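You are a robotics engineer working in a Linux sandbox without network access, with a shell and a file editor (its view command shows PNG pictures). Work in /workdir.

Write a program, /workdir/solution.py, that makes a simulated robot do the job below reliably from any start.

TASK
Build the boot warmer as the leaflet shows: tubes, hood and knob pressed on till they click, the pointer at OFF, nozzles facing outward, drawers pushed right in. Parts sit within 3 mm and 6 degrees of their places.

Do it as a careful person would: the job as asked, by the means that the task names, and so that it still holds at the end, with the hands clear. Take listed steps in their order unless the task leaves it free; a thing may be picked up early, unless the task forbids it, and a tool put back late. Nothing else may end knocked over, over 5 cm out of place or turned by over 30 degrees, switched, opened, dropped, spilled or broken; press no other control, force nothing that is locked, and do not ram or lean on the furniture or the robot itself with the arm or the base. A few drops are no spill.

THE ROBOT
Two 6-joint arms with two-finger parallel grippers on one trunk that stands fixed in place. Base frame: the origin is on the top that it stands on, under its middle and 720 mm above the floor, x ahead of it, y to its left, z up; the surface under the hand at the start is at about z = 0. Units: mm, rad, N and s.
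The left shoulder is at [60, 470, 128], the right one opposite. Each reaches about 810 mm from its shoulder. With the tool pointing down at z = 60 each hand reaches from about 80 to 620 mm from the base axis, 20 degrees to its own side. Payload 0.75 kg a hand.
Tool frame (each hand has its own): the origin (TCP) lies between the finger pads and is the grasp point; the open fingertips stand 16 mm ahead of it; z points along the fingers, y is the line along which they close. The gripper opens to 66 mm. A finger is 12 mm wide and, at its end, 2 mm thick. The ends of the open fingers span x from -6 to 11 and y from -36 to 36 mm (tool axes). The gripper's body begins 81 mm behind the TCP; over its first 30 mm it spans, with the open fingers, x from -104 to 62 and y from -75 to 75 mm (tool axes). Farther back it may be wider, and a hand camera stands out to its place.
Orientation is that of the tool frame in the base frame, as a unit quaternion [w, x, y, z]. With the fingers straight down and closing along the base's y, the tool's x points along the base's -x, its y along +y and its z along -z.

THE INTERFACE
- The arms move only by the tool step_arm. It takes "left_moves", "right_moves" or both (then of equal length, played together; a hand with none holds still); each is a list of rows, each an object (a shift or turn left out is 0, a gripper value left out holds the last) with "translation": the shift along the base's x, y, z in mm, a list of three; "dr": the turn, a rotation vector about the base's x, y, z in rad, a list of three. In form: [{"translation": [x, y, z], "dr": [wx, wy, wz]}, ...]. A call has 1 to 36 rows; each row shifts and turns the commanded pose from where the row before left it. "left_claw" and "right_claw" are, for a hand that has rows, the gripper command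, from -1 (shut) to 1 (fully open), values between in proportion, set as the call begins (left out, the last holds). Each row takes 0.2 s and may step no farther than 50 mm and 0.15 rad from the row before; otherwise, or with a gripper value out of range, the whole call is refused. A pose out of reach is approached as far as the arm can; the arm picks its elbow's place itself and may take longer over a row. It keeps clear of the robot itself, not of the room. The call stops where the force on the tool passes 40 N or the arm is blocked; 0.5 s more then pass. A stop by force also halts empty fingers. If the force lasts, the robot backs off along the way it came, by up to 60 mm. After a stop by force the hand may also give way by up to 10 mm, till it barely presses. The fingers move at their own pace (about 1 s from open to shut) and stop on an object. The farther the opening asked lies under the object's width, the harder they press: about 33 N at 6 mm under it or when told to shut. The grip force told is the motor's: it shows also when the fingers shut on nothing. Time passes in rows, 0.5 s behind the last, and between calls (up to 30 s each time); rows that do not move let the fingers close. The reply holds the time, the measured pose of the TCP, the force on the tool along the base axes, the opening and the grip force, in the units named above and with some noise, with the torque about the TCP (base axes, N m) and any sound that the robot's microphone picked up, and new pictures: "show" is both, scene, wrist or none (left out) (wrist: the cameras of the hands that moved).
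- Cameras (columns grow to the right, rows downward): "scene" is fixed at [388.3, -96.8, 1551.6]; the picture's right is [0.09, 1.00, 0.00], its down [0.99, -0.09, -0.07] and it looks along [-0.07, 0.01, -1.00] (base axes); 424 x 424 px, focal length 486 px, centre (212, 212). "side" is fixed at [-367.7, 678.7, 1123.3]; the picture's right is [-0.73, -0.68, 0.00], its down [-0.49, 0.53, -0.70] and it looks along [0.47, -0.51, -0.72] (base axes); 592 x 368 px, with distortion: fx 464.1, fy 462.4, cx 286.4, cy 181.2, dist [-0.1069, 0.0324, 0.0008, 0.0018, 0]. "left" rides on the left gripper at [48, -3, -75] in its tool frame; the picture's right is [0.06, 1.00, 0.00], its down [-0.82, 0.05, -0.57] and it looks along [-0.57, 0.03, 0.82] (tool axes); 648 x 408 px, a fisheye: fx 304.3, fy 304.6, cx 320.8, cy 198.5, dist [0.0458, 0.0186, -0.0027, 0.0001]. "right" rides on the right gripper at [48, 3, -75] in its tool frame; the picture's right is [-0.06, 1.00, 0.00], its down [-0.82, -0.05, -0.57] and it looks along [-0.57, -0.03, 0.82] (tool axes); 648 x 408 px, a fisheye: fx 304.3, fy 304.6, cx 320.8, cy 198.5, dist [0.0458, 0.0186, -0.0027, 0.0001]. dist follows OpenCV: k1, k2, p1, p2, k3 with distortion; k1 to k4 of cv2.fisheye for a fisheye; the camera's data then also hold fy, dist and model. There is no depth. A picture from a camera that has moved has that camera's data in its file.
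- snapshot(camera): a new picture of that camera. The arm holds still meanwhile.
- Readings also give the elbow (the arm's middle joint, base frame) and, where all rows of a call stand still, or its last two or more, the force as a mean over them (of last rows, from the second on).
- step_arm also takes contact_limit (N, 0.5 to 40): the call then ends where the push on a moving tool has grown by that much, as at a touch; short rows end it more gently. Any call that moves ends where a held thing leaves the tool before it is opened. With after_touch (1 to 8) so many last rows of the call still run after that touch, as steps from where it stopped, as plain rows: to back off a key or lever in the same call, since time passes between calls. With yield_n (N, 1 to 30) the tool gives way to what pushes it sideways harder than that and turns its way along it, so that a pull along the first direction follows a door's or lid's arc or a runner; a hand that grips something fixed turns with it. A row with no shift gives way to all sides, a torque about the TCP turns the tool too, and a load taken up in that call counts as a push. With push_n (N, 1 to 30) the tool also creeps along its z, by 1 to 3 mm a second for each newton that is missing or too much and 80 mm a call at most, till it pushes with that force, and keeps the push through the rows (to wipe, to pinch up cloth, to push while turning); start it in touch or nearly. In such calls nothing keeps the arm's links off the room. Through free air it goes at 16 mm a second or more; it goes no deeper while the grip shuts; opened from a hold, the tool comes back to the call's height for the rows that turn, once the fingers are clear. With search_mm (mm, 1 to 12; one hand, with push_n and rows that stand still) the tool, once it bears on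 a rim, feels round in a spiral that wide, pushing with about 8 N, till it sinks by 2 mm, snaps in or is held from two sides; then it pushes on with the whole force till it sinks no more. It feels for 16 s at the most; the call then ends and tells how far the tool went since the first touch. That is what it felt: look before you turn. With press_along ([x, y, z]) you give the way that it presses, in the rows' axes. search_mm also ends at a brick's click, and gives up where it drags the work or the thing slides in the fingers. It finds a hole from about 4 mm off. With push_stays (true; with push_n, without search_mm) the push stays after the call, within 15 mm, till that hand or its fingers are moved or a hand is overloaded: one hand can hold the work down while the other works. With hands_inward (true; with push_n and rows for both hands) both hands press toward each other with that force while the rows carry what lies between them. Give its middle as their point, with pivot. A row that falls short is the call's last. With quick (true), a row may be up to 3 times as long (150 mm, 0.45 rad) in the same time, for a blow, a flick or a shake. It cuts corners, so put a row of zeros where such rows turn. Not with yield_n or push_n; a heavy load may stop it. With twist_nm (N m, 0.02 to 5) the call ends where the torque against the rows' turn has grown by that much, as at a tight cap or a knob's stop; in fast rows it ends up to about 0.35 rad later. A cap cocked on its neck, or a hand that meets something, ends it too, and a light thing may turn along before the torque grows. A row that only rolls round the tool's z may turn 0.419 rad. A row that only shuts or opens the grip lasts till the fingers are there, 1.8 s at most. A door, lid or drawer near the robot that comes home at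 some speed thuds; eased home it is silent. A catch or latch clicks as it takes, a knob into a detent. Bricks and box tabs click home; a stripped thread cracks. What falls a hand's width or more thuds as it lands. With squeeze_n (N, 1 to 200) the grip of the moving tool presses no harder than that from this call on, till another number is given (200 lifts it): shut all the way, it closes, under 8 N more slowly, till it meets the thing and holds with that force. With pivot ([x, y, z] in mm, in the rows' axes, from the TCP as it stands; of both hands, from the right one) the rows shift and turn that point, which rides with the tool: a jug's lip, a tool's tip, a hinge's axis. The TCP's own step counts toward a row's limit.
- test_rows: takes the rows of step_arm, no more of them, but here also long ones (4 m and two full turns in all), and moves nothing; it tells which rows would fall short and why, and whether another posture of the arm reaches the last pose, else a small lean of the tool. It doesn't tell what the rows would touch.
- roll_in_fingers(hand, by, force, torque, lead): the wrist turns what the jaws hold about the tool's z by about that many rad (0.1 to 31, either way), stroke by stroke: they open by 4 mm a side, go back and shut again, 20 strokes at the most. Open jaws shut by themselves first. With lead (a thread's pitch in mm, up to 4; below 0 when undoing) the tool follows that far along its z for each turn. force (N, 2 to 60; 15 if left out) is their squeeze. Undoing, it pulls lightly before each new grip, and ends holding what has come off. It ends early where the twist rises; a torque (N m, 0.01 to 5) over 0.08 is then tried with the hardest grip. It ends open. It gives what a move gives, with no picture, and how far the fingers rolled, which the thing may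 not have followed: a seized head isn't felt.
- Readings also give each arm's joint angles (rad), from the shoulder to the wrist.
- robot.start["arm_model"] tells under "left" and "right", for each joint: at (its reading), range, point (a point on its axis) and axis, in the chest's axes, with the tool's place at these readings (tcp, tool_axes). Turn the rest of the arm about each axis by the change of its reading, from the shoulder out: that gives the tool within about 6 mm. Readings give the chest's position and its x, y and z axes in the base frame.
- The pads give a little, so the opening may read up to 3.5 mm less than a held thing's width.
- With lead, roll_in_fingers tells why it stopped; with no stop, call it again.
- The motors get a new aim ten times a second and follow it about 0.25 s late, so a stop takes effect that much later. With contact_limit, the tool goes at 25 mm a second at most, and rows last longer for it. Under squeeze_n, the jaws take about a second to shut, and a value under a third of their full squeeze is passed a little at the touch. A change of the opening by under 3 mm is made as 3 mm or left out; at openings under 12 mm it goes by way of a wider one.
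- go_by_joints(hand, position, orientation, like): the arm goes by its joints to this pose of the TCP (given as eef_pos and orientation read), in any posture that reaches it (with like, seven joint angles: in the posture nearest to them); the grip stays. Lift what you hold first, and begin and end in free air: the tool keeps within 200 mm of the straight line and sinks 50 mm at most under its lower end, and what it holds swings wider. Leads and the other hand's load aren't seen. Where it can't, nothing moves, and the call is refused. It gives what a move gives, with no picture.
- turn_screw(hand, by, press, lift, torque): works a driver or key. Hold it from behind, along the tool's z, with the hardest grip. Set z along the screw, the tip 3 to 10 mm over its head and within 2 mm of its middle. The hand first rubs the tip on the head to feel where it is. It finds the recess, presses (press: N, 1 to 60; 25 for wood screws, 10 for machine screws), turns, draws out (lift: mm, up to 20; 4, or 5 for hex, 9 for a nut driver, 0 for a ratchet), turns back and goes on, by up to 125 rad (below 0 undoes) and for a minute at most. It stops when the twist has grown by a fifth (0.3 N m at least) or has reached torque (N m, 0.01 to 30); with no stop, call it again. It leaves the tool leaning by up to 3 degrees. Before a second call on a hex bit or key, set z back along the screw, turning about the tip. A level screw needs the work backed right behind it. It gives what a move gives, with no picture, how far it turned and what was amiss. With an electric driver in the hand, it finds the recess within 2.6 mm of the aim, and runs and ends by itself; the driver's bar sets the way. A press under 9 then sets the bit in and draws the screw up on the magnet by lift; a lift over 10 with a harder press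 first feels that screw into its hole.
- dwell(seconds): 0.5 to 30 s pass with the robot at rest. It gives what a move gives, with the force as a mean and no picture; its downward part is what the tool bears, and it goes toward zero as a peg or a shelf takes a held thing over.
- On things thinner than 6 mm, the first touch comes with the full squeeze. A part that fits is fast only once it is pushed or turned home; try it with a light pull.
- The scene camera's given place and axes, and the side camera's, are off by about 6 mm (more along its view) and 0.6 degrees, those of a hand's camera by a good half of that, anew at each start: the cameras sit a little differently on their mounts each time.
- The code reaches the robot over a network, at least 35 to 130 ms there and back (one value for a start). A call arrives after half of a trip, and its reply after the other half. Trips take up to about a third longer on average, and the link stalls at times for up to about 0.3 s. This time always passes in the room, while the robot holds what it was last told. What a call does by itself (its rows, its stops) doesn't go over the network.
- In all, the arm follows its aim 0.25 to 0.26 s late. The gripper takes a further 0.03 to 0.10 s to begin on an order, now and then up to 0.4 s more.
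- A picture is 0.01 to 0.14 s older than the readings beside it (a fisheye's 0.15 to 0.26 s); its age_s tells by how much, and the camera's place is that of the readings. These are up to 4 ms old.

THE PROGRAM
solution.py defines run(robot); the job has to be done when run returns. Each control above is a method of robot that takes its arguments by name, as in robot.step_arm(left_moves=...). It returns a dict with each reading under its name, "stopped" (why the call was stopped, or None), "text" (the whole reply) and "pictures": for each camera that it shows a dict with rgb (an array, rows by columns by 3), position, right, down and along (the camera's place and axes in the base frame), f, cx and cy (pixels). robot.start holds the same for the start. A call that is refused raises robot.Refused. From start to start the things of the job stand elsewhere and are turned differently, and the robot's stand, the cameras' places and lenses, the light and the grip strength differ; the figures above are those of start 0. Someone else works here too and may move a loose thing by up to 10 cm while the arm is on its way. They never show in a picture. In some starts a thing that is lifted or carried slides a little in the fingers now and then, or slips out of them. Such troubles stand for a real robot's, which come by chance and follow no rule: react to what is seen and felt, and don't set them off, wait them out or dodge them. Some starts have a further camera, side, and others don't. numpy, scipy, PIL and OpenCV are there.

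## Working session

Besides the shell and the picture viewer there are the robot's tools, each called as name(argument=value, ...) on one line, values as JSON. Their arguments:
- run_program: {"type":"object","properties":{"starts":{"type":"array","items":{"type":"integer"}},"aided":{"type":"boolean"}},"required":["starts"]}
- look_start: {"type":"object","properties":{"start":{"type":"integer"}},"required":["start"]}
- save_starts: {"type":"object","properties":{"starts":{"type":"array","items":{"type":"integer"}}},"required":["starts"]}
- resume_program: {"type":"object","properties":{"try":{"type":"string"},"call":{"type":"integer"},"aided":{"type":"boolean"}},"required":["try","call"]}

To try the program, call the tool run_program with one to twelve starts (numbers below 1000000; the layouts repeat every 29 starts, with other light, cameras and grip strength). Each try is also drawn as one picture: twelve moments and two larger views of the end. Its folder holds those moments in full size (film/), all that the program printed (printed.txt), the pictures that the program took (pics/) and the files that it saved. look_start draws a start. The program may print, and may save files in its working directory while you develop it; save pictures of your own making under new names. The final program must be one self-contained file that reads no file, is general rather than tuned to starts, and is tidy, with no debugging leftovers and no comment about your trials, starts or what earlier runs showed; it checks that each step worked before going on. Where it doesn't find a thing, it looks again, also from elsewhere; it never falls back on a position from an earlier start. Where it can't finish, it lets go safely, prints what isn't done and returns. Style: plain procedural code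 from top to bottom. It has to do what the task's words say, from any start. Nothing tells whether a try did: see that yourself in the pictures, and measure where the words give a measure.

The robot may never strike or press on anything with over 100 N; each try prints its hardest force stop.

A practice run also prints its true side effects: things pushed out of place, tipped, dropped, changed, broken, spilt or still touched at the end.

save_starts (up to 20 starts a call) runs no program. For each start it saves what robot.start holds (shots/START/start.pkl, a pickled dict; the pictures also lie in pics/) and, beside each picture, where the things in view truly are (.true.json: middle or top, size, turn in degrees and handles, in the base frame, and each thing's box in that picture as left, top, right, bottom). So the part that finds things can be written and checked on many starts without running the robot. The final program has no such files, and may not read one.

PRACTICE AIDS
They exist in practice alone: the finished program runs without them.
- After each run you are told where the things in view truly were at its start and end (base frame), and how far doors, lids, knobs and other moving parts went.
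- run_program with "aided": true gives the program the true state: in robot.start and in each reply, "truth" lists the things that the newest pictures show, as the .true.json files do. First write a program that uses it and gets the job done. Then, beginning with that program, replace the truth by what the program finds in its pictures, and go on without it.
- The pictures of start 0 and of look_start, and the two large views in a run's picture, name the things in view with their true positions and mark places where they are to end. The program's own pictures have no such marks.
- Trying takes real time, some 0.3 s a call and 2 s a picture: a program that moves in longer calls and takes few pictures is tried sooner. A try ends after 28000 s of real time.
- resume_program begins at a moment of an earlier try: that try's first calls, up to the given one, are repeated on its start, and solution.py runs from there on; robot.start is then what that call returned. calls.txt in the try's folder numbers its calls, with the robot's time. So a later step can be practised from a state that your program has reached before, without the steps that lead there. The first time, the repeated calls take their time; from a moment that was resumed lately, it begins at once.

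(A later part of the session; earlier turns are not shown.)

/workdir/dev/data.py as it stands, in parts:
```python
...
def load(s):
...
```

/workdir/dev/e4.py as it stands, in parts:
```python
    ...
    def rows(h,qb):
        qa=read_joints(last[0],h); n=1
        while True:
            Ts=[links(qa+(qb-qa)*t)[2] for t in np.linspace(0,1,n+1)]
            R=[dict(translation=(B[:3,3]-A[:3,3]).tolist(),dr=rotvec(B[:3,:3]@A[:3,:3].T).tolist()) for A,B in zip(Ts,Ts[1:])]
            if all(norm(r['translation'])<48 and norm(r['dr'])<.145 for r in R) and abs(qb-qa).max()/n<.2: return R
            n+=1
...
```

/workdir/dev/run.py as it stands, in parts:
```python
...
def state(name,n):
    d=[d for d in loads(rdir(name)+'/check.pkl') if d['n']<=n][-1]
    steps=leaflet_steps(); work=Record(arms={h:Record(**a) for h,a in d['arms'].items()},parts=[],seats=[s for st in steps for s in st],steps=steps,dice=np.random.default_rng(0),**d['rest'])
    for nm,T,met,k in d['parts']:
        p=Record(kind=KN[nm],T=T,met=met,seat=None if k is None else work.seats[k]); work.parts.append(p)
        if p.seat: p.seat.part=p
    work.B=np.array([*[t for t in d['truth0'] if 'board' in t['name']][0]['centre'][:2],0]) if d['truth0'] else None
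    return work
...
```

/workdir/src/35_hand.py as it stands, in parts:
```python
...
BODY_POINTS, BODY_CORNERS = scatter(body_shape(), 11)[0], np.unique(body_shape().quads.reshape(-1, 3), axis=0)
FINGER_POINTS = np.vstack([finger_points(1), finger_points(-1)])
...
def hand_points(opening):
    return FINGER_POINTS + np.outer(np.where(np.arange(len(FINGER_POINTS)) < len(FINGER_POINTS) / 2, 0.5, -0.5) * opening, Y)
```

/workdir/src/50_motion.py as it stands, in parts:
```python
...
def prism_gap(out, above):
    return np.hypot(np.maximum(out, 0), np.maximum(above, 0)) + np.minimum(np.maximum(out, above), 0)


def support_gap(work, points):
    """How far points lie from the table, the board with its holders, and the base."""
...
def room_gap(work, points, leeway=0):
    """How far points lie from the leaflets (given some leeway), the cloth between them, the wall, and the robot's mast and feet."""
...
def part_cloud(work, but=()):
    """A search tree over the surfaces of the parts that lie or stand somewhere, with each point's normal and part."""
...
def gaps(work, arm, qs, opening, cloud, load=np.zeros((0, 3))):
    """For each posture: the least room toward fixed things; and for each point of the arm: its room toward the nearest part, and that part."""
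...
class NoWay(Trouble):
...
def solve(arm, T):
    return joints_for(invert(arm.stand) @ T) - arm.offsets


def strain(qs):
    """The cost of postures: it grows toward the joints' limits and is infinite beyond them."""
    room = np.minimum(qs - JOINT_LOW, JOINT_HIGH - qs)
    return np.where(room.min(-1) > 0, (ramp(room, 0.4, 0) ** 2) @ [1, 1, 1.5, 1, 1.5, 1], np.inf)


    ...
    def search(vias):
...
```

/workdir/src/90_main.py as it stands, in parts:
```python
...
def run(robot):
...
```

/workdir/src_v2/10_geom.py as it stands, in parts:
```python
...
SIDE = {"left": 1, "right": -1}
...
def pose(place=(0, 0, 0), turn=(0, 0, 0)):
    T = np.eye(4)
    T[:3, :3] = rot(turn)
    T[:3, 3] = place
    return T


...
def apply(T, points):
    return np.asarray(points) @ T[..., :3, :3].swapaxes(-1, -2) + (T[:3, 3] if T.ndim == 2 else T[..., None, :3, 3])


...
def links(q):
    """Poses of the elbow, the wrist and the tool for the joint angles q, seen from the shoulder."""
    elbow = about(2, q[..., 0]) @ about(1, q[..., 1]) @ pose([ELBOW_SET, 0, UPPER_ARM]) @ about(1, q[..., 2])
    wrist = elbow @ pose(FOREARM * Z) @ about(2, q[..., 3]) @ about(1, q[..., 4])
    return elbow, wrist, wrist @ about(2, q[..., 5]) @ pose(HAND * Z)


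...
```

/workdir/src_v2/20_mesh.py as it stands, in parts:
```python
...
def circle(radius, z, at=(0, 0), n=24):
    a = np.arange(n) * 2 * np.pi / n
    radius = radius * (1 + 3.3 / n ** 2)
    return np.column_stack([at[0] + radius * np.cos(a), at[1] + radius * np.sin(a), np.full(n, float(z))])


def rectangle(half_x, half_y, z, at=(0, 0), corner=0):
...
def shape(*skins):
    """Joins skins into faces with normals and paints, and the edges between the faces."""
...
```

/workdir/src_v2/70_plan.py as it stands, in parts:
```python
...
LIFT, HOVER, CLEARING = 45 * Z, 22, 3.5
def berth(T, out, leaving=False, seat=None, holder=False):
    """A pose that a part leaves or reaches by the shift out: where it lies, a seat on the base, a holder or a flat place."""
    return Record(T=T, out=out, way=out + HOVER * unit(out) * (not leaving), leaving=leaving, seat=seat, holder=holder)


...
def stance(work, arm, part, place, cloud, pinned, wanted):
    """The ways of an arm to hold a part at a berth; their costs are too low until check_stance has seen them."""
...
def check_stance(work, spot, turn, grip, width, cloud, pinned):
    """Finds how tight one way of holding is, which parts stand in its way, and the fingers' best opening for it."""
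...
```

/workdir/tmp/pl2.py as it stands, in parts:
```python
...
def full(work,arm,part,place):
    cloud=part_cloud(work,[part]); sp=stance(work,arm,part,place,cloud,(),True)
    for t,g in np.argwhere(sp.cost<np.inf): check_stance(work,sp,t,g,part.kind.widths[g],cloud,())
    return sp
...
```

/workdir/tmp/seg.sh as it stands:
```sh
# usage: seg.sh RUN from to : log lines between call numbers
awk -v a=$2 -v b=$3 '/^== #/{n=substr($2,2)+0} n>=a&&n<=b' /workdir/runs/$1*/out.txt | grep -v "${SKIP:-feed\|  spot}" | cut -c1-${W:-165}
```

```bash
cd /workdir && grep "==\|!!\|again\|spot\|left 0" runs/020_start39/out.txt | tail -70 | cut -c1-150; echo; sh tmp/seg.sh 020_start42 30 230 | grep -v "support\|feed" | cut -c1-150 | tail -75
```

```text
   spot hood 0.13 [102.6  26.4  47.5]
   spot cartridge 0.58 [ -5.3 264.9  33.9]
   spot cartridge 0.32 [192.6 341.9  34.8]
   spot nozzle 0.70 [  74.3 -313.6   33.7]
   spot nozzle 0.62 [ 105.8 -260.6   25.7]
   spot drawer 0.58 [ -40.1 -212.6   22.1]
   spot knob 0.78 [-140.9 -366.3   19. ]
   spot short tube 0.70 [ -12.7 -428.7   23.1]
   spot long tube 0.57 [  -8.8 -458.3   19.1]
   spot long tube 0.49 [  63.6 -403.8   26.4]
   spot long tube 0.48 [  63.5 -403.7   26.1]
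   spot short tube 0.45 [  62.6 -433.5   25. ]
   spot short tube 0.31 [  64.3 -375.4   27.1]
   spot cartridge 0.63 [-171.4 -252.4   24.4]
   again nozzle 0.54 1413 [ 0.8  0.3 -0.9]
   again long tube 0.42 2475 [ 0.2 -0.1 -0.7]
   again cartridge 0.64 1032 [ 0.5  0.2 -1.7]
   spot long tube 0.43 [ 11.5 335.1  25.9]
   spot long tube 0.43 [ 11.5 335.1  26. ]
   spot long tube 0.38 [-70.5 401.1  25.8]
   spot short tube 0.34 [ -1.4 361.8  26. ]
   again short tube 0.67 1521 [-0.7 -0.4 -0. ]
   again long tube 0.42 2115 [-0.3  0.1 -1. ]
   spot long tube 0.42 [  63.3 -403.7   25.3]
   spot short tube 0.39 [  62.2 -434.    24.8]
   spot long tube 0.34 [  62.8 -408.8   25.4]
   again nozzle 0.63 1263 [-0.6 -0.7  0. ]
   again nozzle 0.50 1332 [-0.4 -0.2  0. ]
   again drawer 0.50 2880 [-0.2  0.2 -0.4]
   again hood 0.54 4374 [-0.2 -2.   0.4]
   again cartridge 0.61 1323 [-1.6 -0.6  0.5]
   again long tube 0.45 1710 [ 0.1 -0.7  2. ]
   spot nozzle 0.48 [165.6 249.   21.6]
   spot drawer 0.50 [-181.9  204.8   16.8]
   spot long tube 0.46 [ 11.8 334.6  28.1]
   spot long tube 0.44 [ 11.8 334.4  27.9]
   spot short tube 0.45 [-54.5 374.1  27.3]
   spot short tube 0.36 [ -1.4 361.   28.8]
   spot short tube 0.31 [ 23.8 307.6  25. ]
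== #63 t=334 drawer right cost 0.2 grip 1 from [ -40.1 -212.6   22.1] to seat [  -0.5 -108.4   17.2]
== #113 t=428 cartridge left cost 8.5 grip 191 from [ -6.4 264.5  32.7] to flat [ 75.  456.9  10.1]
== #117 t=441 cartridge left cost 2.8 grip 23 from [ -7.  266.6  30.2] to flat [-188.   80.    0.]
== #118 t=448 cartridge left cost 8.8 grip 191 from [ -5.  265.4  33.1] to flat [ 75.  456.9  10.1]
== #119 t=455 cartridge left cost 2.8 grip 23 from [ -7.1 266.7  30.1] to flat [-188.   80.    0.]
   left 0.87 err[ 0.7 -0.   0.1] yaw 120/120 tilt 0/0
== #149 t=497 drawer left cost 0.7 grip 1 from [-181.9  204.8   16.8] to seat [  0.5 109.3  17.2]
== #199 t=573 cartridge right cost 0.6 grip 25 from [-188.3   77.    22.1] to seat [ 3.   0.7 59. ]
!! TROUBLE #234 there is no way to move the cartridge
   again knob 0.73 609 [-0.4  0.4 -1.3]
   again cartridge 0.66 1056 [ 0.5 -0.  -3. ]
== #241 t=652 cartridge right cost 0.8 grip 97 from [-170.9 -252.4   21.3] to seat [41.1  0.2 59. ]
!! TROUBLE #272 there is no way to move the hood
   again hood 0.61 5841 [ 0.4  2.9 -0.7]
   again short tube 0.47 1590 [-0.4  0.5 -0.4]
   spot short tube 0.47 [-54.7 374.5  26.8]
!! TROUBLE #281 there is no way to move the hood
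   again hood 0.63 5259 [ 0.3 -1.1 -0.1]
   again short tube 0.46 1632 [ 1.1 -0.7  0.7]
   spot short tube 0.46 [-53.6 373.8  27.6]
!! TROUBLE #288 there is no way to move the hood
   again hood 0.48 4749 [ 0.3  0.5 -0.5]
   again short tube 0.39 1455 [-0.4  1.   0.2]
   spot short tube 0.39 [-54.  374.8  27.8]
   spot hood 0.48 [-142.2  415.1   21.6]
!! TROUBLE #295 there is no way to move the hood
   again short tube 0.53 1590 [-0.6  0.2 -1. ]
   again hood 0.80 4209 [-0.9 -0.4 -0.3]
   spot short tube 0.53 [-54.6 375.   26.7]
   spot short tube 0.53 [-54.6 375.   26.7]
!! GAVE UP the hood could not be fitted

== #63 t=317 drawer right cost 2.4 grip 1 from [-126.2 -192.    21.8] to flat [-200.2  -64.3   -0.1]
   seen 0.67 [-0.1  0.3 -0.1  0.1  0.2  1. ] err[-0.1  0.3  0.7] yaw -163/-163 tilt 1/0
   seen 0.64 [ 0.2  0.1  0.   0.1 -0.1 -0.1] err[-0.   0.2  0.6] yaw -163/-163 tilt 1/0
   at [-0.  -0.1 -0.2 -0.4  0.3  0.3] [ 0.7 -0.1 -3.1]
   shut 12.9 13.3 [-0.6  1.4 -0.9]
   held 0.63 687 [ 0.5 -2.   0.3 -0.2  0.4 -0.1] open 12.9 err[-0.1 -0.2 -0.2] yaw -163/-163 tilt 3/0
   held 0.63 577 [-0.2 -5.5 -0.4  0.7  0.   0.7] open 12.9 err[-0.1  0.1  0.1] yaw 61/61 tilt 3/1
   held 0.63 612 [-0.1  0.  -0.1  0.  -0.  -0. ] open 12.9 err[-0.5  0.1 -0.3] yaw 60/60 tilt 1/3
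   mouth [0. 0.] [-0.7  1.1  4.8] [ 2.8  6.5 -1. ]
   left 0.53 err[-0.6 -0.5  0.5] yaw 59/60 tilt 0/0
== #93 t=372 drawer left cost 0.2 grip 1 from [-199.6  -62.5   13.5] to seat [  0.4 108.6  17.2]
   seen 0.60 [-1.5  0.5  0.2  0.2 -0.3  0.3] err[-0.4 -0.8  0.8] yaw 60/60 tilt 2/0
   seen 0.58 [ 0.4  0.1 -0.1 -0.   0.   0.2] err[-0.4 -0.8  1. ] yaw 60/60 tilt 1/0
   at [ 0.1 -0.3 -0.  -2.  -1.   2.2] [ 2.3 -4.2 -0.8]
   shut 12.9 13.3 [ 2.1 -4.4 -0.5]
   held 0.62 656 [-0.2 -1.6  0.4 -0.  -0.7 -0.2] open 12.9 err[ 0.2 -0.2  0. ] yaw 59/59 tilt 1/0
   held 0.65 654 [-0.1 -0.3 -0.1 -0.  -0.  -0.1] open 12.9 err[-0.5  0.2 -0.3] yaw 90/90 tilt 1/1
   held 0.54 593 [-0.   0.3 -0.   0.1 -0.   0.1] open 12.9 err[-0.2  0.2  0.1] yaw 90/90 tilt 0/0
   mouth [0. 0.] [ 0.3 74.2 -0.1] [ 3.7 -2.4 -0.9]
      eased [-0.  -0.1 -0.7] [0.6 1.4 1.4] [-3. -0.  0.]
   placed drawer 0.64 [-1.5 -0.4 -0.6  0.4 -1.3  0.5] err[-0.3 -0.2  1.3] yaw 90/90 tilt 2/0
== #140 t=433 cartridge right cost 6.8 grip 191 from [   5.4 -259.4   33.1] to flat [-154.  -232.    10.1]
   seen 0.75 [ -4.3 179.8  -0.7  -0.4  -0.3  -1.9] err[-0.  -0.7  0.2] yaw -178/-179 tilt 0/0
== #142 t=443 cartridge right cost 2.8 grip 23 from [   5.  -259.7   31.2] to flat [-176. -112.    0.]
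   seen 0.98 [ 0.4 -0.  -0.3  0.2  0.5 -0.5] err[ 0.2 -0.2 -0.3] yaw -179/-179 tilt 0/0
   seen 0.94 [-0.  -0.1  0.1  0.   0.1 -0. ] err[ 0.2 -0.2 -0.3] yaw -179/-179 tilt 0/0
   at [-0.1  0.4  0.2 -0.1 -0.4  0.7] [-0.7  0.5 -2.4]
   shut 18.7 20 [ 0.6 -0.8  0.7]
   held 0.88 341 [-0.1  0.3  0.1  0.6 -0.2  0.1] open 18.7 err[ 0.2  0.7 -0. ] yaw -179/-179 tilt 0/0
   held 0.78 302 [-0.1 -0.   0.1  0.1  0.  -0. ] open 18.7 err[ 0.3 -0.7 -0.6] yaw -1/-1 tilt 3/3
   held 0.78 302 [-0.   0.  -0.1 -0.  -0.   0. ] open 18.7 err[-0.2 -0.5 -0.3] yaw 1/1 tilt 1/0
   mouth [0. 0.] [-0.3 -0.   4.9] [0.3 1.5 1.4]
   left 0.74 err[-0.1 -0.5 -0.1] yaw -0/-1 tilt 0/0
== #167 t=484 drawer right cost 1.1 grip 2 from [-143.3  133.1   21.6] to seat [   0.3 -108.9   17.2]
   seen 0.59 [-0.1 -0.1 -0.1 -0.4 -1.   1.3] err[ 0.3 -0.9  0.9] yaw -75/-75 tilt 1/0
   seen 0.54 [ 0.1  0.2  0.2 -0.2  0.5 -0.7] err[ 0.1 -0.4  0.2] yaw -75/-75 tilt 1/0
   at [-0.4  0.4  0.4  1.   2.5  2.2] [-1.5 -5.2 -0. ]
   shut 12.9 13.3 [-2.4 -4.8  1.6]
   held 0.71 311 [ 0.6 -0.7  0.7  0.5  2.8  0.5] open 12.9 err[-0.1 -1.3 -0.2] yaw -76/-76 tilt 1/1
   #183 stopped in row 9 (right hand): the held thing left the tool; the commanded pose is now the measured one ['heard: thud']
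!! TROUBLE #183 stopped in row 9 (right hand): the held thing left the tool; the commanded pose is now the measured one
!! TROUBLE #194 there is no way to move the drawer
   again cartridge 0.84 1662 [ 0.3  0.6 -0.7]
   again drawer 0.67 2163 [-0.1  0.  -0.4]
!! TROUBLE #202 there is no way to move the drawer
   again cartridge 0.90 696 [ 0.  -0.3 -0.3]
   again drawer 0.55 2874 [-0.  -0.1  0.1]
!! TROUBLE #209 there is no way to move the drawer
   again cartridge 0.77 1110 [-0.   0.3  0.9]
   again drawer 0.59 2085 [0.2 0.2 0.2]
!! TROUBLE #217 there is no way to move the drawer
   again cartridge 0.83 978 [ 0.1 -0.5 -0.3]
   again drawer 0.60 2310 [ 0.1 -0.1 -0.3]
!! GAVE UP the drawer could not be fitted
END #225 t=696 cpu=148 mem=270 ['drawer', 'cartridge', 'cartridge', 'hood', 'knob', 'long tube', 'long tube', 'short tube', 'short tube', 'nozzle', 'n
```

```bash
cd /workdir && ls runs/020_start39/film | tail -4; python3 - <<'E'
import cv2,glob,numpy as np
a=[cv2.imread(sorted(glob.glob(f'/workdir/runs/020_start{s}/film/*'))[-k]) for s in (39,42) for k in (1,2)]
print([x.shape for x in a])
a=[cv2.resize(x,(760,int(760*x.shape[0]/x.shape[1]))) for x in a]
h=max(x.shape[0] for x in a); a=[np.pad(x,((0,h-x.shape[0]),(0,0),(0,0))) for x in a]
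cv2.imwrite('/workdir/tmp/a.png',np.vstack([np.hstack(a[:2]),np.hstack(a[2:])]))
E
cat tmp/pl2.py
```

```text
08_465s.png
09_577s.png
10_717s.png
11_866s.png
[(400, 640, 3), (400, 640, 3), (400, 640, 3), (400, 640, 3)]
__name__='x'; exec(open('/workdir/tmp/pl1.py').read())
def full(work,arm,part,place):
    cloud=part_cloud(work,[part]); sp=stance(work,arm,part,place,cloud,(),True)
    for t,g in np.argwhere(sp.cost<np.inf): check_stance(work,sp,t,g,part.kind.widths[g],cloud,())
    return sp
def table(part,*sps):
    for g,G in enumerate(part.kind.grips):
        if any(sp.plain[:,g].min()<9 for sp in sps):
            H=invert(G); print(g,apply(G,[2.5,0,6]).round(),G[:3,2].round(2),'x',G[:3,0].round(1),'c%.1f'%part.kind.costs[g],*['| %.1f %.1f %s'%(sp.plain[:,g].min(),sp.cost[:,g].min(),sp.qs[0,sp.cost[:,g].argmin(),g].round(1)) for sp in sps])
def seated(work,upto):
    for st in work.steps[:upto]:
        for x in st:
            c=[p for p in work.parts if p.kind is x.kind and not p.seat]
            p=min(c,key=lambda p:norm(p.T[:3,3]-x.T[:3,3])); p.T=x.T; p.seat=x; x.part=p
def goal(x): return berth(x.T,x.out,seat=x)
def why(s,kind,at,upto,hand,n=14):
    work=world(s); p=min([p for p in work.parts if p.kind is kind],key=lambda p:norm(apply(p.T,kind.middle)-at)); work.parts.remove(p)
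    seated(work,upto) if kind is NOZZLE else 0; work.parts.append(p); arm=work.arms[hand]; print(s,kind.name,'up',p.T[2,:3]); cloud=part_cloud(work,[p]); rows=[]
    for t,A in enumerate(kind.alike):
      for g,G in enumerate(kind.grips):
        T=p.T@A@G
        if T[2,2]>-.5: continue
        q=solve(arm,np.array([T,T@pose(-30*Z),T@pose(-60*Z),pose(LIFT)@T])); f=apply(T,hand_points(kind.widths[g]+13)); b=apply(T,BODY_POINTS)
        fx,lo,ow=gaps(work,arm,q[:3],kind.widths[g]+13,cloud)
        v=[support_gap(work,f).min(),room_gap(work,f,16).min(),support_gap(work,b).min()-7,room_gap(work,b).min()-7,fx.min(),lo.min()]
        rows.append((-min(v[:5])+min(strain(q).max(),20),'%d %s lean %.0f tz%s ty%s strain %.1f fs/fr/bs/br/fix/loose %s q%s'%(g,apply(G,[2.5,0,6]).round(),lean(G),T[:3,2].round(1),T[:3,1].round(1),strain(q).max(),np.round(v,1),q[0].round(1))))
    for r in sorted(rows)[:n]: print('  ',r[1])
```

View /workdir/tmp/a.png

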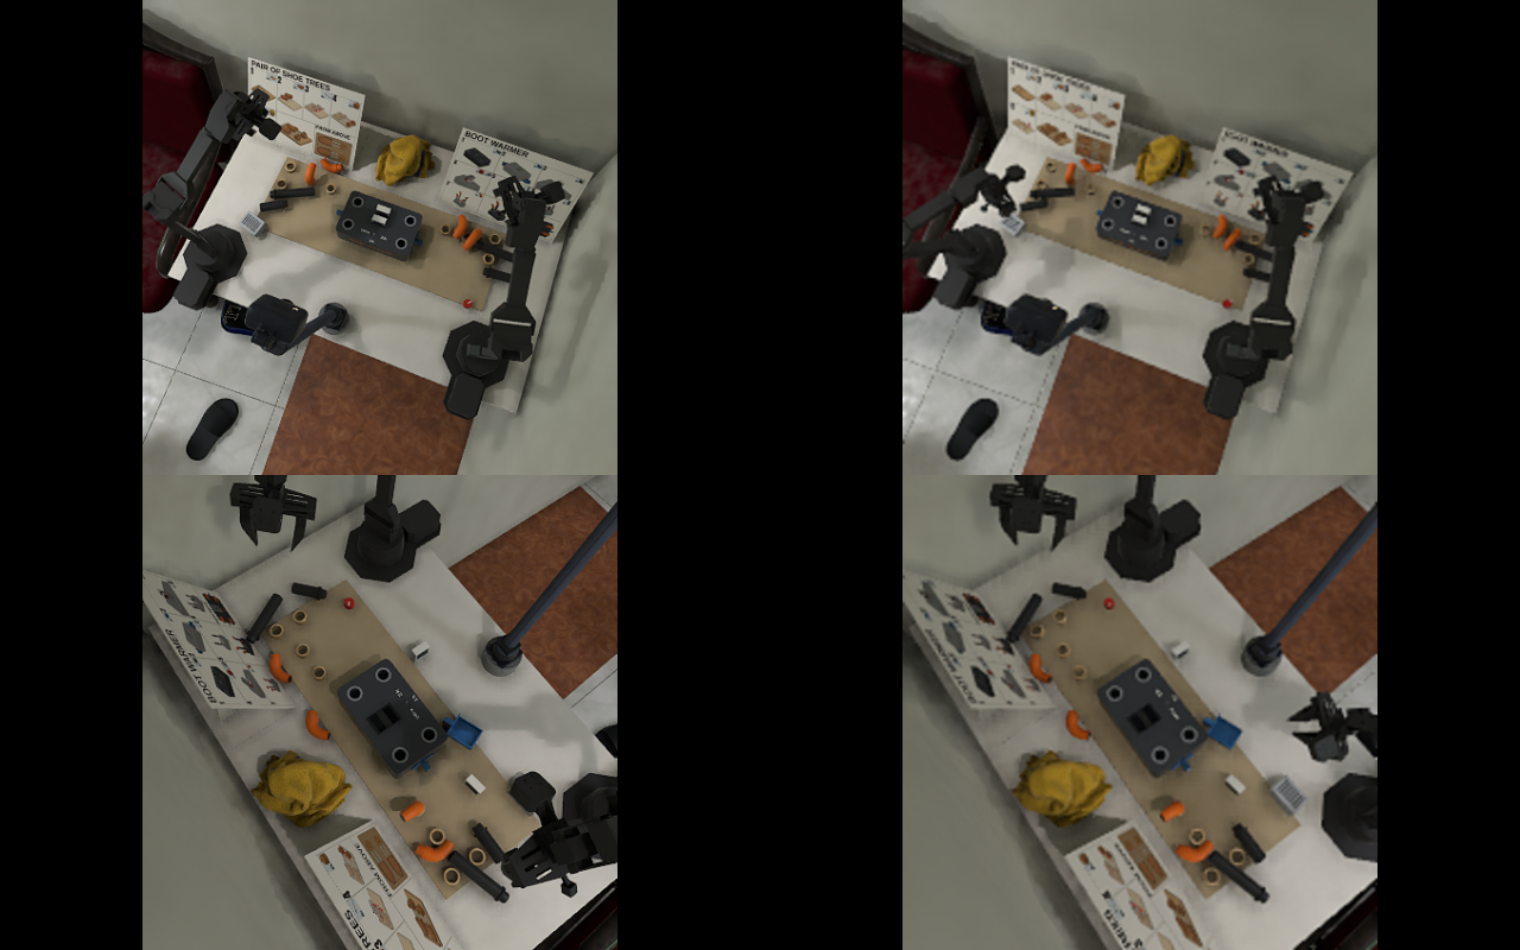

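```bash
cd /workdir && export OMP_NUM_THREADS=1 OPENBLAS_NUM_THREADS=1; cat > tmp/w1.py <<'E'
exec(open('/workdir/dev/run.py').read())
def lean(G): return np.degrees(np.arccos(-G[2,2]))
def why(work,p,hand,n=14):
    kind=p.kind; arm=work.arms[hand]; print(kind.name,apply(p.T,kind.middle),'up',p.T[2,:3]); cloud=part_cloud(work,[p]); rows=[]
    sp=stance(work,arm,p,berth(p.T,LIFT,leaving=True),cloud,(),True); print('blockers',[b.kind.name for b in sp.blockers])
    for t,A in enumerate(kind.alike):
      for g,G in enumerate(kind.grips):
        T=p.T@A@G
        if T[2,2]>-.3: continue
        q=solve(arm,np.array([T,T@pose(-30*Z),T@pose(-60*Z),pose(LIFT)@T])); w=min(kind.widths[g]+13,66); f=apply(T,hand_points(w)); b=apply(T,BODY_POINTS)
        fx,lo,ow=gaps(work,arm,q,w,cloud)
        ar=apply(links(q)[2],np.vstack([hand_points(w),BODY_POINTS])); gd=prism_gap(np.hypot(ar[...,0],ar[...,1])-113,ar[...,2]+43).min()
        v=[support_gap(work,f).min(),room_gap(work,f,16).min(),support_gap(work,b).min()-7,room_gap(work,b).min()-7,gd,fx.min(),lo.min()]
        if sp.cost[t,g]<np.inf: check_stance(work,sp,t,g,kind.widths[g],cloud,())
        rows.append((-min(v[:6])+min(strain(q).max(),20),'%d %s lean %.0f tz%s ty%s strain %.1f fs/fr/bs/br/guard/fix/loose %s q%s cost %.1f'%(g,apply(G,[2.5,0,6]).round(),lean(G),T[:3,2].round(1),T[:3,1].round(1),strain(q).max(),np.round(v,1),q[0].round(1),sp.cost[t,g]+kind.costs[g])))
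    for r in sorted(rows)[:n]: print('  ',r[1])
if __name__=='__main__':
    work=state(sys.argv[1],int(sys.argv[2]))
    for p in work.parts:
        if p.kind.name.startswith(sys.argv[3]) and not p.seat: why(work,p,sys.argv[4])
E
python3 tmp/w1.py 020_start39 300 hood left
```

```text
hood [-143.1  412.8   23. ] up [ 0.1 -0.1  1. ]
blockers []
   124 [  0. -14.  20.] lean 45 tz[ 0.3  0.6 -0.7] ty[ 1.  -0.3  0.1] strain 0.0 fs/fr/bs/br/guard/fix/loose [14.2 14.7 13.2 44.3 -1.1 -1.1 21. ] q[-1.2  0.   2.5  0.4  1.2  0.2] cost inf
   65 [ 0. 14. 20.] lean 45 tz[ 0.3  0.6 -0.7] ty[ 1.  -0.3  0.1] strain 0.0 fs/fr/bs/br/guard/fix/loose [14.2 14.7 13.2 44.3 -1.1 -1.1 21. ] q[-1.2  0.   2.5  0.4  1.2  0.2] cost inf
   125 [  0. -14.  20.] lean 45 tz[ 0.3  0.6 -0.7] ty[-1.   0.3 -0.1] strain 0.9 fs/fr/bs/br/guard/fix/loose [13.9 14.7 35.8 48.  -3.6 -3.6 21.3] q[-1.2 -0.   2.5  0.4  1.2 -2.9] cost inf
   64 [ 0. 14. 20.] lean 45 tz[ 0.3  0.6 -0.7] ty[-1.   0.3 -0.1] strain 0.9 fs/fr/bs/br/guard/fix/loose [13.9 14.7 35.8 48.  -3.6 -3.6 21.3] q[-1.2 -0.   2.5  0.4  1.2 -2.9] cost inf
   122 [  0. -14.  20.] lean 30 tz[ 0.2  0.4 -0.9] ty[ 1.  -0.3  0.1] strain 0.1 fs/fr/bs/br/guard/fix/loose [13.8 13.8 51.7 26.3 -9.  -9.  21. ] q[-1.1 -0.2  2.6  0.4  1.   0.4] cost inf
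   67 [ 0. 14. 20.] lean 30 tz[ 0.2  0.4 -0.9] ty[ 1.  -0.3  0.1] strain 0.1 fs/fr/bs/br/guard/fix/loose [13.8 13.8 51.7 26.3 -9.  -9.  21. ] q[-1.1 -0.2  2.6  0.4  1.   0.4] cost inf
   123 [  0. -14.  20.] lean 30 tz[ 0.2  0.4 -0.9] ty[-1.   0.3 -0.1] strain 0.4 fs/fr/bs/br/guard/fix/loose [ 13.5  13.8  58.4  40.2 -10.1 -10.1  21.8] q[-1.1 -0.3  2.6  0.4  1.  -2.8] cost inf
   66 [ 0. 14. 20.] lean 30 tz[ 0.2  0.4 -0.9] ty[-1.   0.3 -0.1] strain 0.4 fs/fr/bs/br/guard/fix/loose [ 13.5  13.8  58.4  40.2 -10.1 -10.1  21.8] q[-1.1 -0.3  2.6  0.4  1.  -2.8] cost inf
   17 [ 0.  0. 20.] lean 45 tz[ 0.3  0.6 -0.7] ty[ 1.  -0.3  0.1] strain 0.0 fs/fr/bs/br/guard/fix/loose [ 13.4   9.8  12.5  33.6 -11.2 -11.2  15.3] q[-1.2 -0.   2.6  0.4  1.1  0.2] cost inf
   28 [ 0. -0. 20.] lean 45 tz[ 0.3  0.6 -0.7] ty[ 1.  -0.3  0.1] strain 0.0 fs/fr/bs/br/guard/fix/loose [ 13.4   9.8  12.5  33.6 -11.2 -11.2  15.3] q[-1.2 -0.   2.6  0.4  1.1  0.2] cost inf
   120 [  0. -14.  20.] lean 15 tz[ 0.2  0.2 -1. ] ty[ 1.  -0.3  0.1] strain 0.3 fs/fr/bs/br/guard/fix/loose [ 14.   12.7  87.9  11.9 -11.  -11.   21.1] q[-0.9 -0.4  2.7  0.2  0.8  0.7] cost inf
   69 [ 0. 14. 20.] lean 15 tz[ 0.2  0.2 -1. ] ty[ 1.  -0.3  0.1] strain 0.3 fs/fr/bs/br/guard/fix/loose [ 14.   12.7  87.9  11.9 -11.  -11.   21.1] q[-0.9 -0.4  2.7  0.2  0.8  0.7] cost inf
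   71 [ 0. 14. 20.] lean 0 tz[ 0.1 -0.1 -1. ] ty[ 1.  -0.3  0.1] strain 0.5 fs/fr/bs/br/guard/fix/loose [ 14.5  11.6  88.2  -0.7 -12.5 -12.5  19.9] q[-0.6 -0.6  2.8 -0.1  0.7  1.2] cost inf
   118 [  0. -14.  20.] lean 0 tz[ 0.1 -0.1 -1. ] ty[ 1.  -0.3  0.1] strain 0.5 fs/fr/bs/br/guard/fix/loose [ 14.5  11.6  88.2  -0.7 -12.5 -12.5  19.9] q[-0.6 -0.6  2.8 -0.1  0.7  1.2] cost inf
```

```bash
cd /workdir && grep -l test_rows dev/*.py tmp/*.py; ls runs | head -30; for f in $(grep -l test_rows dev/*.py tmp/*.py); do echo "## $f"; cat $f | head -50; done | cut -c1-220
```

```text
dev/e6.py
003_start5
004_start5
005_start24
005_start6
006_start24
007_start24
008_start24
009_start24
010_start24
011_start0
011_start1
011_start10
011_start11
011_start2
011_start3
011_start4
011_start5
011_start6
011_start7
011_start8
011_start9
012_start1
012_start12
012_start13
012_start14
012_start15
012_start16
012_start17
012_start18
012_start19
## dev/e6.py

def run(robot):
    work=setup(robot); park(work,'right'); park(work,'left'); rng=np.random.default_rng(0); out=[]
    for h in SIDE:
        arm=work.arms[h]; S=shoulder_of(h); n=0
        while n<150:
            a=rng.uniform(-1.7,.4)*SIDE[h]; r=rng.uniform(110,230) if n<115 else rng.uniform(330,520)
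            if n>=115: a=rng.uniform(-1.75,-1.3)*SIDE[h]
            T=pose([r*np.cos(a),r*np.sin(a),rng.uniform(-118,-50)])@about(2,rng.uniform(-3.14,3.14))@about(1,np.pi-rng.uniform(0,1))@about(2,rng.uniform(-3.14,3.14))
            q=joints_for(T); q1=joints_for(pose([0,0,60])@T@pose(-60*Z))
            if strain(q)>9 or strain(q1)>9 or abs(q-q1).max()>1 or (apply(T,BODY_POINTS)[:,2]<-125).any(): continue
            qs=np.vstack([np.linspace(arm.q,q1,19),np.linspace(q1,q,19)[1:]]); t=links(qs)[2]
            rows=[{"translation":(b[:3,3]-a[:3,3]).tolist(),"dr":rotvec(b[:3,:3]@a[:3,:3].T).tolist()} for a,b in zip(t,t[1:])]
            try: rr=robot.test_rows(**{h+'_moves':rows}); out.append((h,qs,{k:v for k,v in rr.items() if k not in('truth','pictures')}))
            except robot.Refused as e: out.append((h,qs,dict(text='REF '+str(e))))
            n+=1
    pickle.dump(out,open('log.pkl','wb'))
```

```bash
cd /workdir && export OMP_NUM_THREADS=1 OPENBLAS_NUM_THREADS=1; ls -la runs/01[0]*/log.pkl runs/009*/log.pkl; cat > tmp/g1.py <<'E'
exec(open('/workdir/dev/run.py').read())
import re,collections
for f in glob.glob('/workdir/runs/0[01]*/log.pkl'):
    if os.path.getsize(f)>3e6: continue
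    try: o=pickle.load(open(f,'rb'))
    except: continue
    if isinstance(o,list) and len(o) and isinstance(o[0],tuple) and o[0][0] in SIDE: print(f,len(o)); O=o
c=collections.Counter(re.sub(r'[-\d.]+','N',r['text'])[:300] for h,qs,r in O)
for k,v in c.most_common(12): print(v,k)
print([r['text'] for h,qs,r in O if 'row' in r['text']][:3])
E
python3 tmp/g1.py
```

```text
-rw-r--r-- 1 agent agent 115210620 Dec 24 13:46 runs/009_start24/log.pkl
-rw-r--r-- 1 agent agent    614483 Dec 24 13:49 runs/010_start24/log.pkl
/workdir/runs/010_start24/log.pkl 300
183 every row is in reach
7 right hand would fall short: row N, N (row N: the arm would meet the robot's body; short by N mm and N rad; no clear posture reaches the last pose from here; it does with the tool turned by [N, N, N] rad about the base axes)
5 left hand would fall short: row N, N, N (row N: the arm would meet the robot's body; short by N mm and N rad; no clear posture reaches the last pose from here; it does with the tool turned by [N, N, N] rad about the base axes)
5 right hand would fall short: row N, N, N, N, N, N (row N: the arm would meet the robot's body; short by N mm and N rad; no clear posture reaches the last pose from here; it does with the tool turned by [N, N, N] rad about the base axes)
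4 left hand would fall short: row N, N, N, N, N, N, N, N (row N: the arm would meet the robot's body; short by N mm and N rad; no clear posture reaches the last pose from here)
4 left hand would fall short: row N, N (row N: the arm would meet the robot's body; short by N mm and N rad; no clear posture reaches the last pose from here; it does with the tool turned by [N, N, N] rad about the base axes)
4 left hand would fall short: row N, N, N, N (row N: the arm would meet the robot's body; short by N mm and N rad; no clear posture reaches the last pose from here)
4 right hand would fall short: row N, N, N, N, N, N, N, N, N, N, N, N, N (row N: the arm would meet the robot's body; short by N mm and N rad; no clear posture reaches the last pose from here)
4 right hand would fall short: row N, N, N (row N: the arm would meet the robot's body; short by N mm and N rad; no clear posture reaches the last pose from here; it does with the tool turned by [N, N, N] rad about the base axes)
4 right hand would fall short: row N (row N: the arm would meet the robot's body; short by N mm and N rad; no clear posture reaches the last pose from here; it does with the tool turned by [N, N, N] rad about the base axes)
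3 left hand would fall short: row N, N, N, N, N (row N: the arm would meet the robot's body; short by N mm and N rad; no clear posture reaches the last pose from here)
3 left hand would fall short: row N, N, N, N, N (row N: the arm would meet the robot's body; short by N mm and N rad; no clear posture reaches the last pose from here; it does with the tool turned by [N, N, N] rad about the base axes)
['every row is in reach', 'every row is in reach', 'every row is in reach']
```

```bash
cd /workdir && export OMP_NUM_THREADS=1 OPENBLAS_NUM_THREADS=1; cat > tmp/g1.py <<'E'
exec(open('/workdir/dev/run.py').read())
import re,collections
O=pickle.load(open('/workdir/runs/010_start24/log.pkl','rb')); P=np.vstack([hand_points(66),BODY_POINTS]); nf=len(FINGER_POINTS)
free=[];bad=[]
for h,qs,r in O:
    m=re.search(r'short: row (\d+)',r['text']); k=int(m[1]) if m else len(qs)
    if m and 'body' not in r['text']: continue
    M=np.array([1,SIDE[h],1])
    free+=[apply(links(q)[2],P)*M for q in qs[max(k-2,0):k]]
    if m and k<len(qs): bad.append(apply(links(qs[k])[2],P)*M)
free,bad=np.array(free),np.array(bad)
g=lambda a: prism_gap(np.hypot(a[...,0],a[...,1])-113,a[...,2]+43)
print(np.sort(g(free).min(1))[:40].round()); print(np.sort(g(bad).min(1)).round())
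im=np.full((700,1400,3),255,np.uint8)
pts=free.reshape(-1,3); pts=pts[(np.hypot(pts[:,0],pts[:,1])<150)&(pts[:,2]<60)]
for p in pts:
    z=p[2]; c=(255,0,0) if z<-100 else (0,160,0) if z<-70 else (0,0,255) if z<-43 else None
    if c: cv2.circle(im,(int(350-2.2*p[1]),int(350-2.2*p[0])),1,c,-1)
    cv2.circle(im,(int(750+4*np.hypot(p[0],p[1])),int(250-3*z)),1,(0,0,0),-1)
cv2.circle(im,(350,350),int(2.2*113),(0,0,0),1); cv2.rectangle(im,(750,250+129),(750+452,250+384),(0,0,255),1)
for b in bad:
    p=b[g(b).argmin()]; cv2.circle(im,(int(350-2.2*p[1]),int(350-2.2*p[0])),4,(255,0,255),-1); cv2.circle(im,(int(750+4*np.hypot(p[0],p[1])),int(250-3*p[2])),4,(255,0,255),-1)
cv2.imwrite('/workdir/tmp/a.png',im)
E
python3 tmp/g1.py
```

```text
[-13. -12. -12. -10. -10.  -9.  -8.  -7.  -7.  -6.  -6.  -6.  -6.  -5.  -5.  -5.  -5.  -4.  -4.  -3.  -3.  -3.  -3.  -3.  -3.  -2.  -2.  -2.  -2.  -2.  -2.  -2.  -2.  -2.  -2.  -2.  -2.  -1.  -1.
  -1.]
[-18. -18. -15. -13. -11. -11.  -9.  -9.  -9.  -8.  -8.  -8.  -8.  -7.  -7.  -7.  -7.  -7.  -7.  -6.  -6.  -6.  -6.  -6.  -5.  -5.  -5.  -5.  -5.  -5.  -5.  -4.  -4.  -4.  -4.  -4.  -4.  -4.  -4.
  -3.  -3.  -3.  -3.  -3.  -2.  -2.  -2.  -2.  -2.  -1.  -1.  -1.  -1.  -1.   0.   0.   0.   0.   1.   1.   1.   1.   2.   2.   2.   3.   3.   3.   3.   4.   4.   4.   4.   4.   5.   5.   6.   6.
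   8.   9.  13.  14.  24.  29.  34. 174. 199. 200. 214. 216. 237. 239. 245. 252. 261. 262. 262. 265. 275. 282. 285. 290. 290. 292. 301. 302. 303. 304. 313. 314. 314. 320. 322. 326. 336. 341. 344.]
```

View /workdir/tmp/a.png

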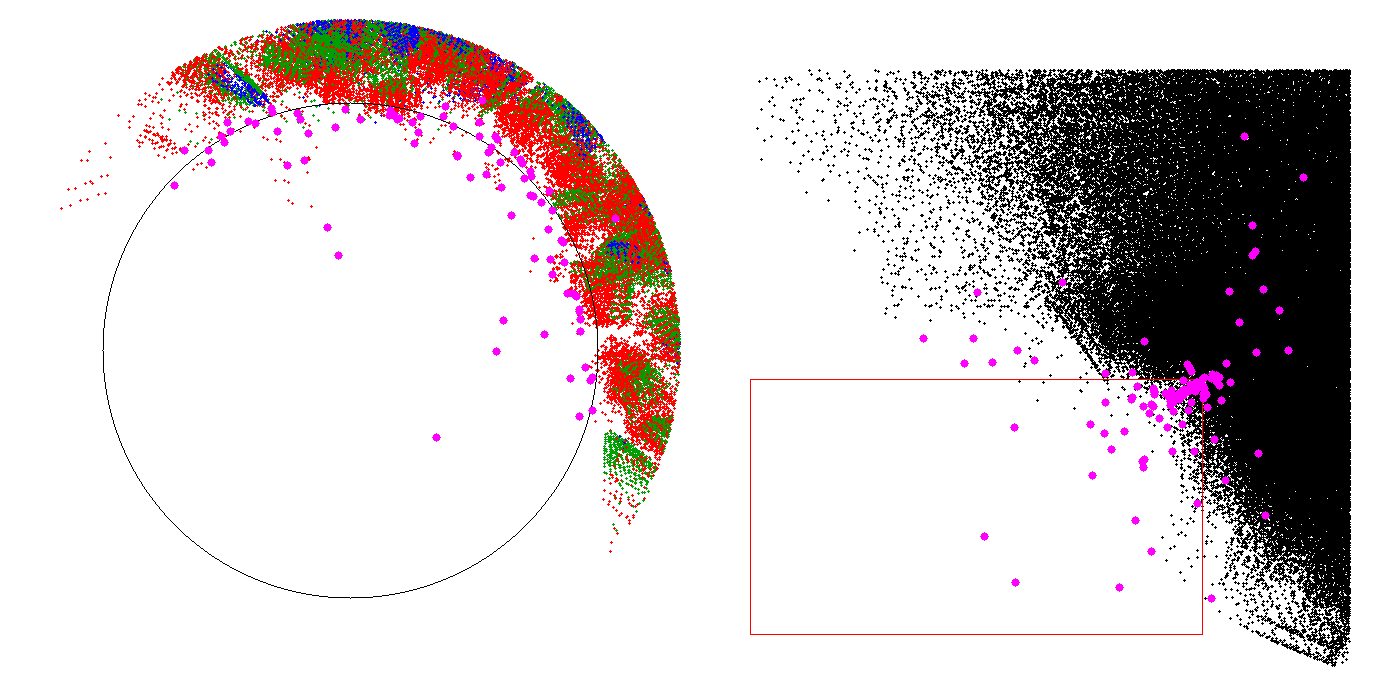

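```bash
cd /workdir && grep -l "left the tool\|slipped out\|not where it was" runs/*/out.txt | while read f; do echo $f; grep -B7 -A6 "TROUBLE.*\(left the tool\|slipped out\|not where it was\)" $f | grep "==\|TROUBLE\|spot\|held" | cut -c1-140; done | tail -60; cat tmp/f1.py
```

```text
runs/014_start9/out.txt
   spot nozzle 0.59 [ 37.2 235.   48.6]
   spot short tube 0.61 [-80.9 375.5  24.1]
== #209 t=497 hood left cost 2.1 grip 22 from [-153.9  312.    23.1] to flat [-236.  152.    0.]
!! TROUBLE the hood is not where it was
   spot hood 0.79 [-212.1  254.    22.9]
   spot cartridge 0.78 [-126.4  245.2   32.1]
== #220 t=542 cartridge left cost 0.6 grip 21 from [-126.4  245.2   32.1] to seat [ 2.9  1.  59. ]
runs/019_start30/out.txt
== #43 t=221 drawer left cost 0.1 grip 2 from [-171.2  243.1   19.1] to seat [ -0.5 108.6  17.2]
   held 0.65 325 [-0.2  0.4 -0.5  0.6  0.2 -0.7] open 12.9 err[-2.4 -0.4  1.3] yaw 177/177 tilt 6/6
   #55 stopped in row 22 (left hand): the held thing left the tool; the commanded pose is now the measured one []
!! TROUBLE #55 stopped in row 22 (left hand): the held thing left the tool; the commanded pose is now the measured one
runs/019_start31/out.txt
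== #85 t=247 cartridge left cost 2.5 grip 22 from [ -9.1 276.1  31.2] to flat [-224.  140.    0.]
   held 0.95 358 [ 0.2  0.8  0.1 -0.6  1.  -0. ] open 18.9 err[-0.   0.6  0.2] yaw -47/133 tilt 0/1
   #101 stopped in row 6 (left hand): the held thing left the tool; the commanded pose is now the measured one ['heard: thud']
!! TROUBLE #101 stopped in row 6 (left hand): the held thing left the tool; the commanded pose is now the measured one
   spot cartridge 0.78 [-26.3 247.9  31.3]
== #110 t=305 cartridge left cost 2.5 grip 22 from [-26.3 247.9  31.3] to flat [-248.  152.    0.]
runs/019_start34/out.txt
== #439 t=777 long tube left cost 0.4 grip 66 from [109.2 373.7 114.9] to seat [42.8 94.7 79. ]
!! TROUBLE #440 it is not where it was
   spot long tube 0.65 [106.  384.5  89.4]
runs/020_start38/out.txt
   spot cartridge 0.72 [-118.6 -464.2   24.7]
== #42 t=230 drawer left cost 0.1 grip 1 from [-160.   172.2   19.3] to seat [ -0.  108.6  17.2]
!! TROUBLE #43 it is not where it was
   spot drawer 0.57 [-219.7  184.    12.4]
runs/020_start42/out.txt
== #167 t=484 drawer right cost 1.1 grip 2 from [-143.3  133.1   21.6] to seat [   0.3 -108.9   17.2]
   held 0.71 311 [ 0.6 -0.7  0.7  0.5  2.8  0.5] open 12.9 err[-0.1 -1.3 -0.2] yaw -76/-76 tilt 1/1
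   #183 stopped in row 9 (right hand): the held thing left the tool; the commanded pose is now the measured one ['heard: thud']
!! TROUBLE #183 stopped in row 9 (right hand): the held thing left the tool; the commanded pose is now the measured one
   spot drawer 0.57 [-129.4  121.7   21.9]
!! TROUBLE #194 there is no way to move the drawer
exec(open('/workdir/dev/run.py').read())
name=sys.argv[1]; a,b=map(int,sys.argv[2:4]); log=logof(name); work=state(name,a)
for n in range(a,b+1):
    nm,k,r=log[n-1]
    if nm!='step_arm': print(n,nm); continue
    for h in SIDE:
        if h+'_moves' in k:
            T=tool_pose(work.arms[h],read_joints(r,h)); print(n,h[0],'%.1f'%r['time'],len(k[h+'_moves']),'cmd',sum(np.array(x.get('translation',[0,0,0]),float) for x in k[h+'_moves']),'pinch',apply(T,PINCH),'F',r[h+'_ft_force'],'open',r[h+'_opening'],r[h+'_grasp_force'],[(t['name'][-5:],t['centre'],t['yaw'],t['tilt']) for t in r.get('truth',[]) if len(sys.argv)>4 and sys.argv[4] in t['name'] and r['pictures']])
```

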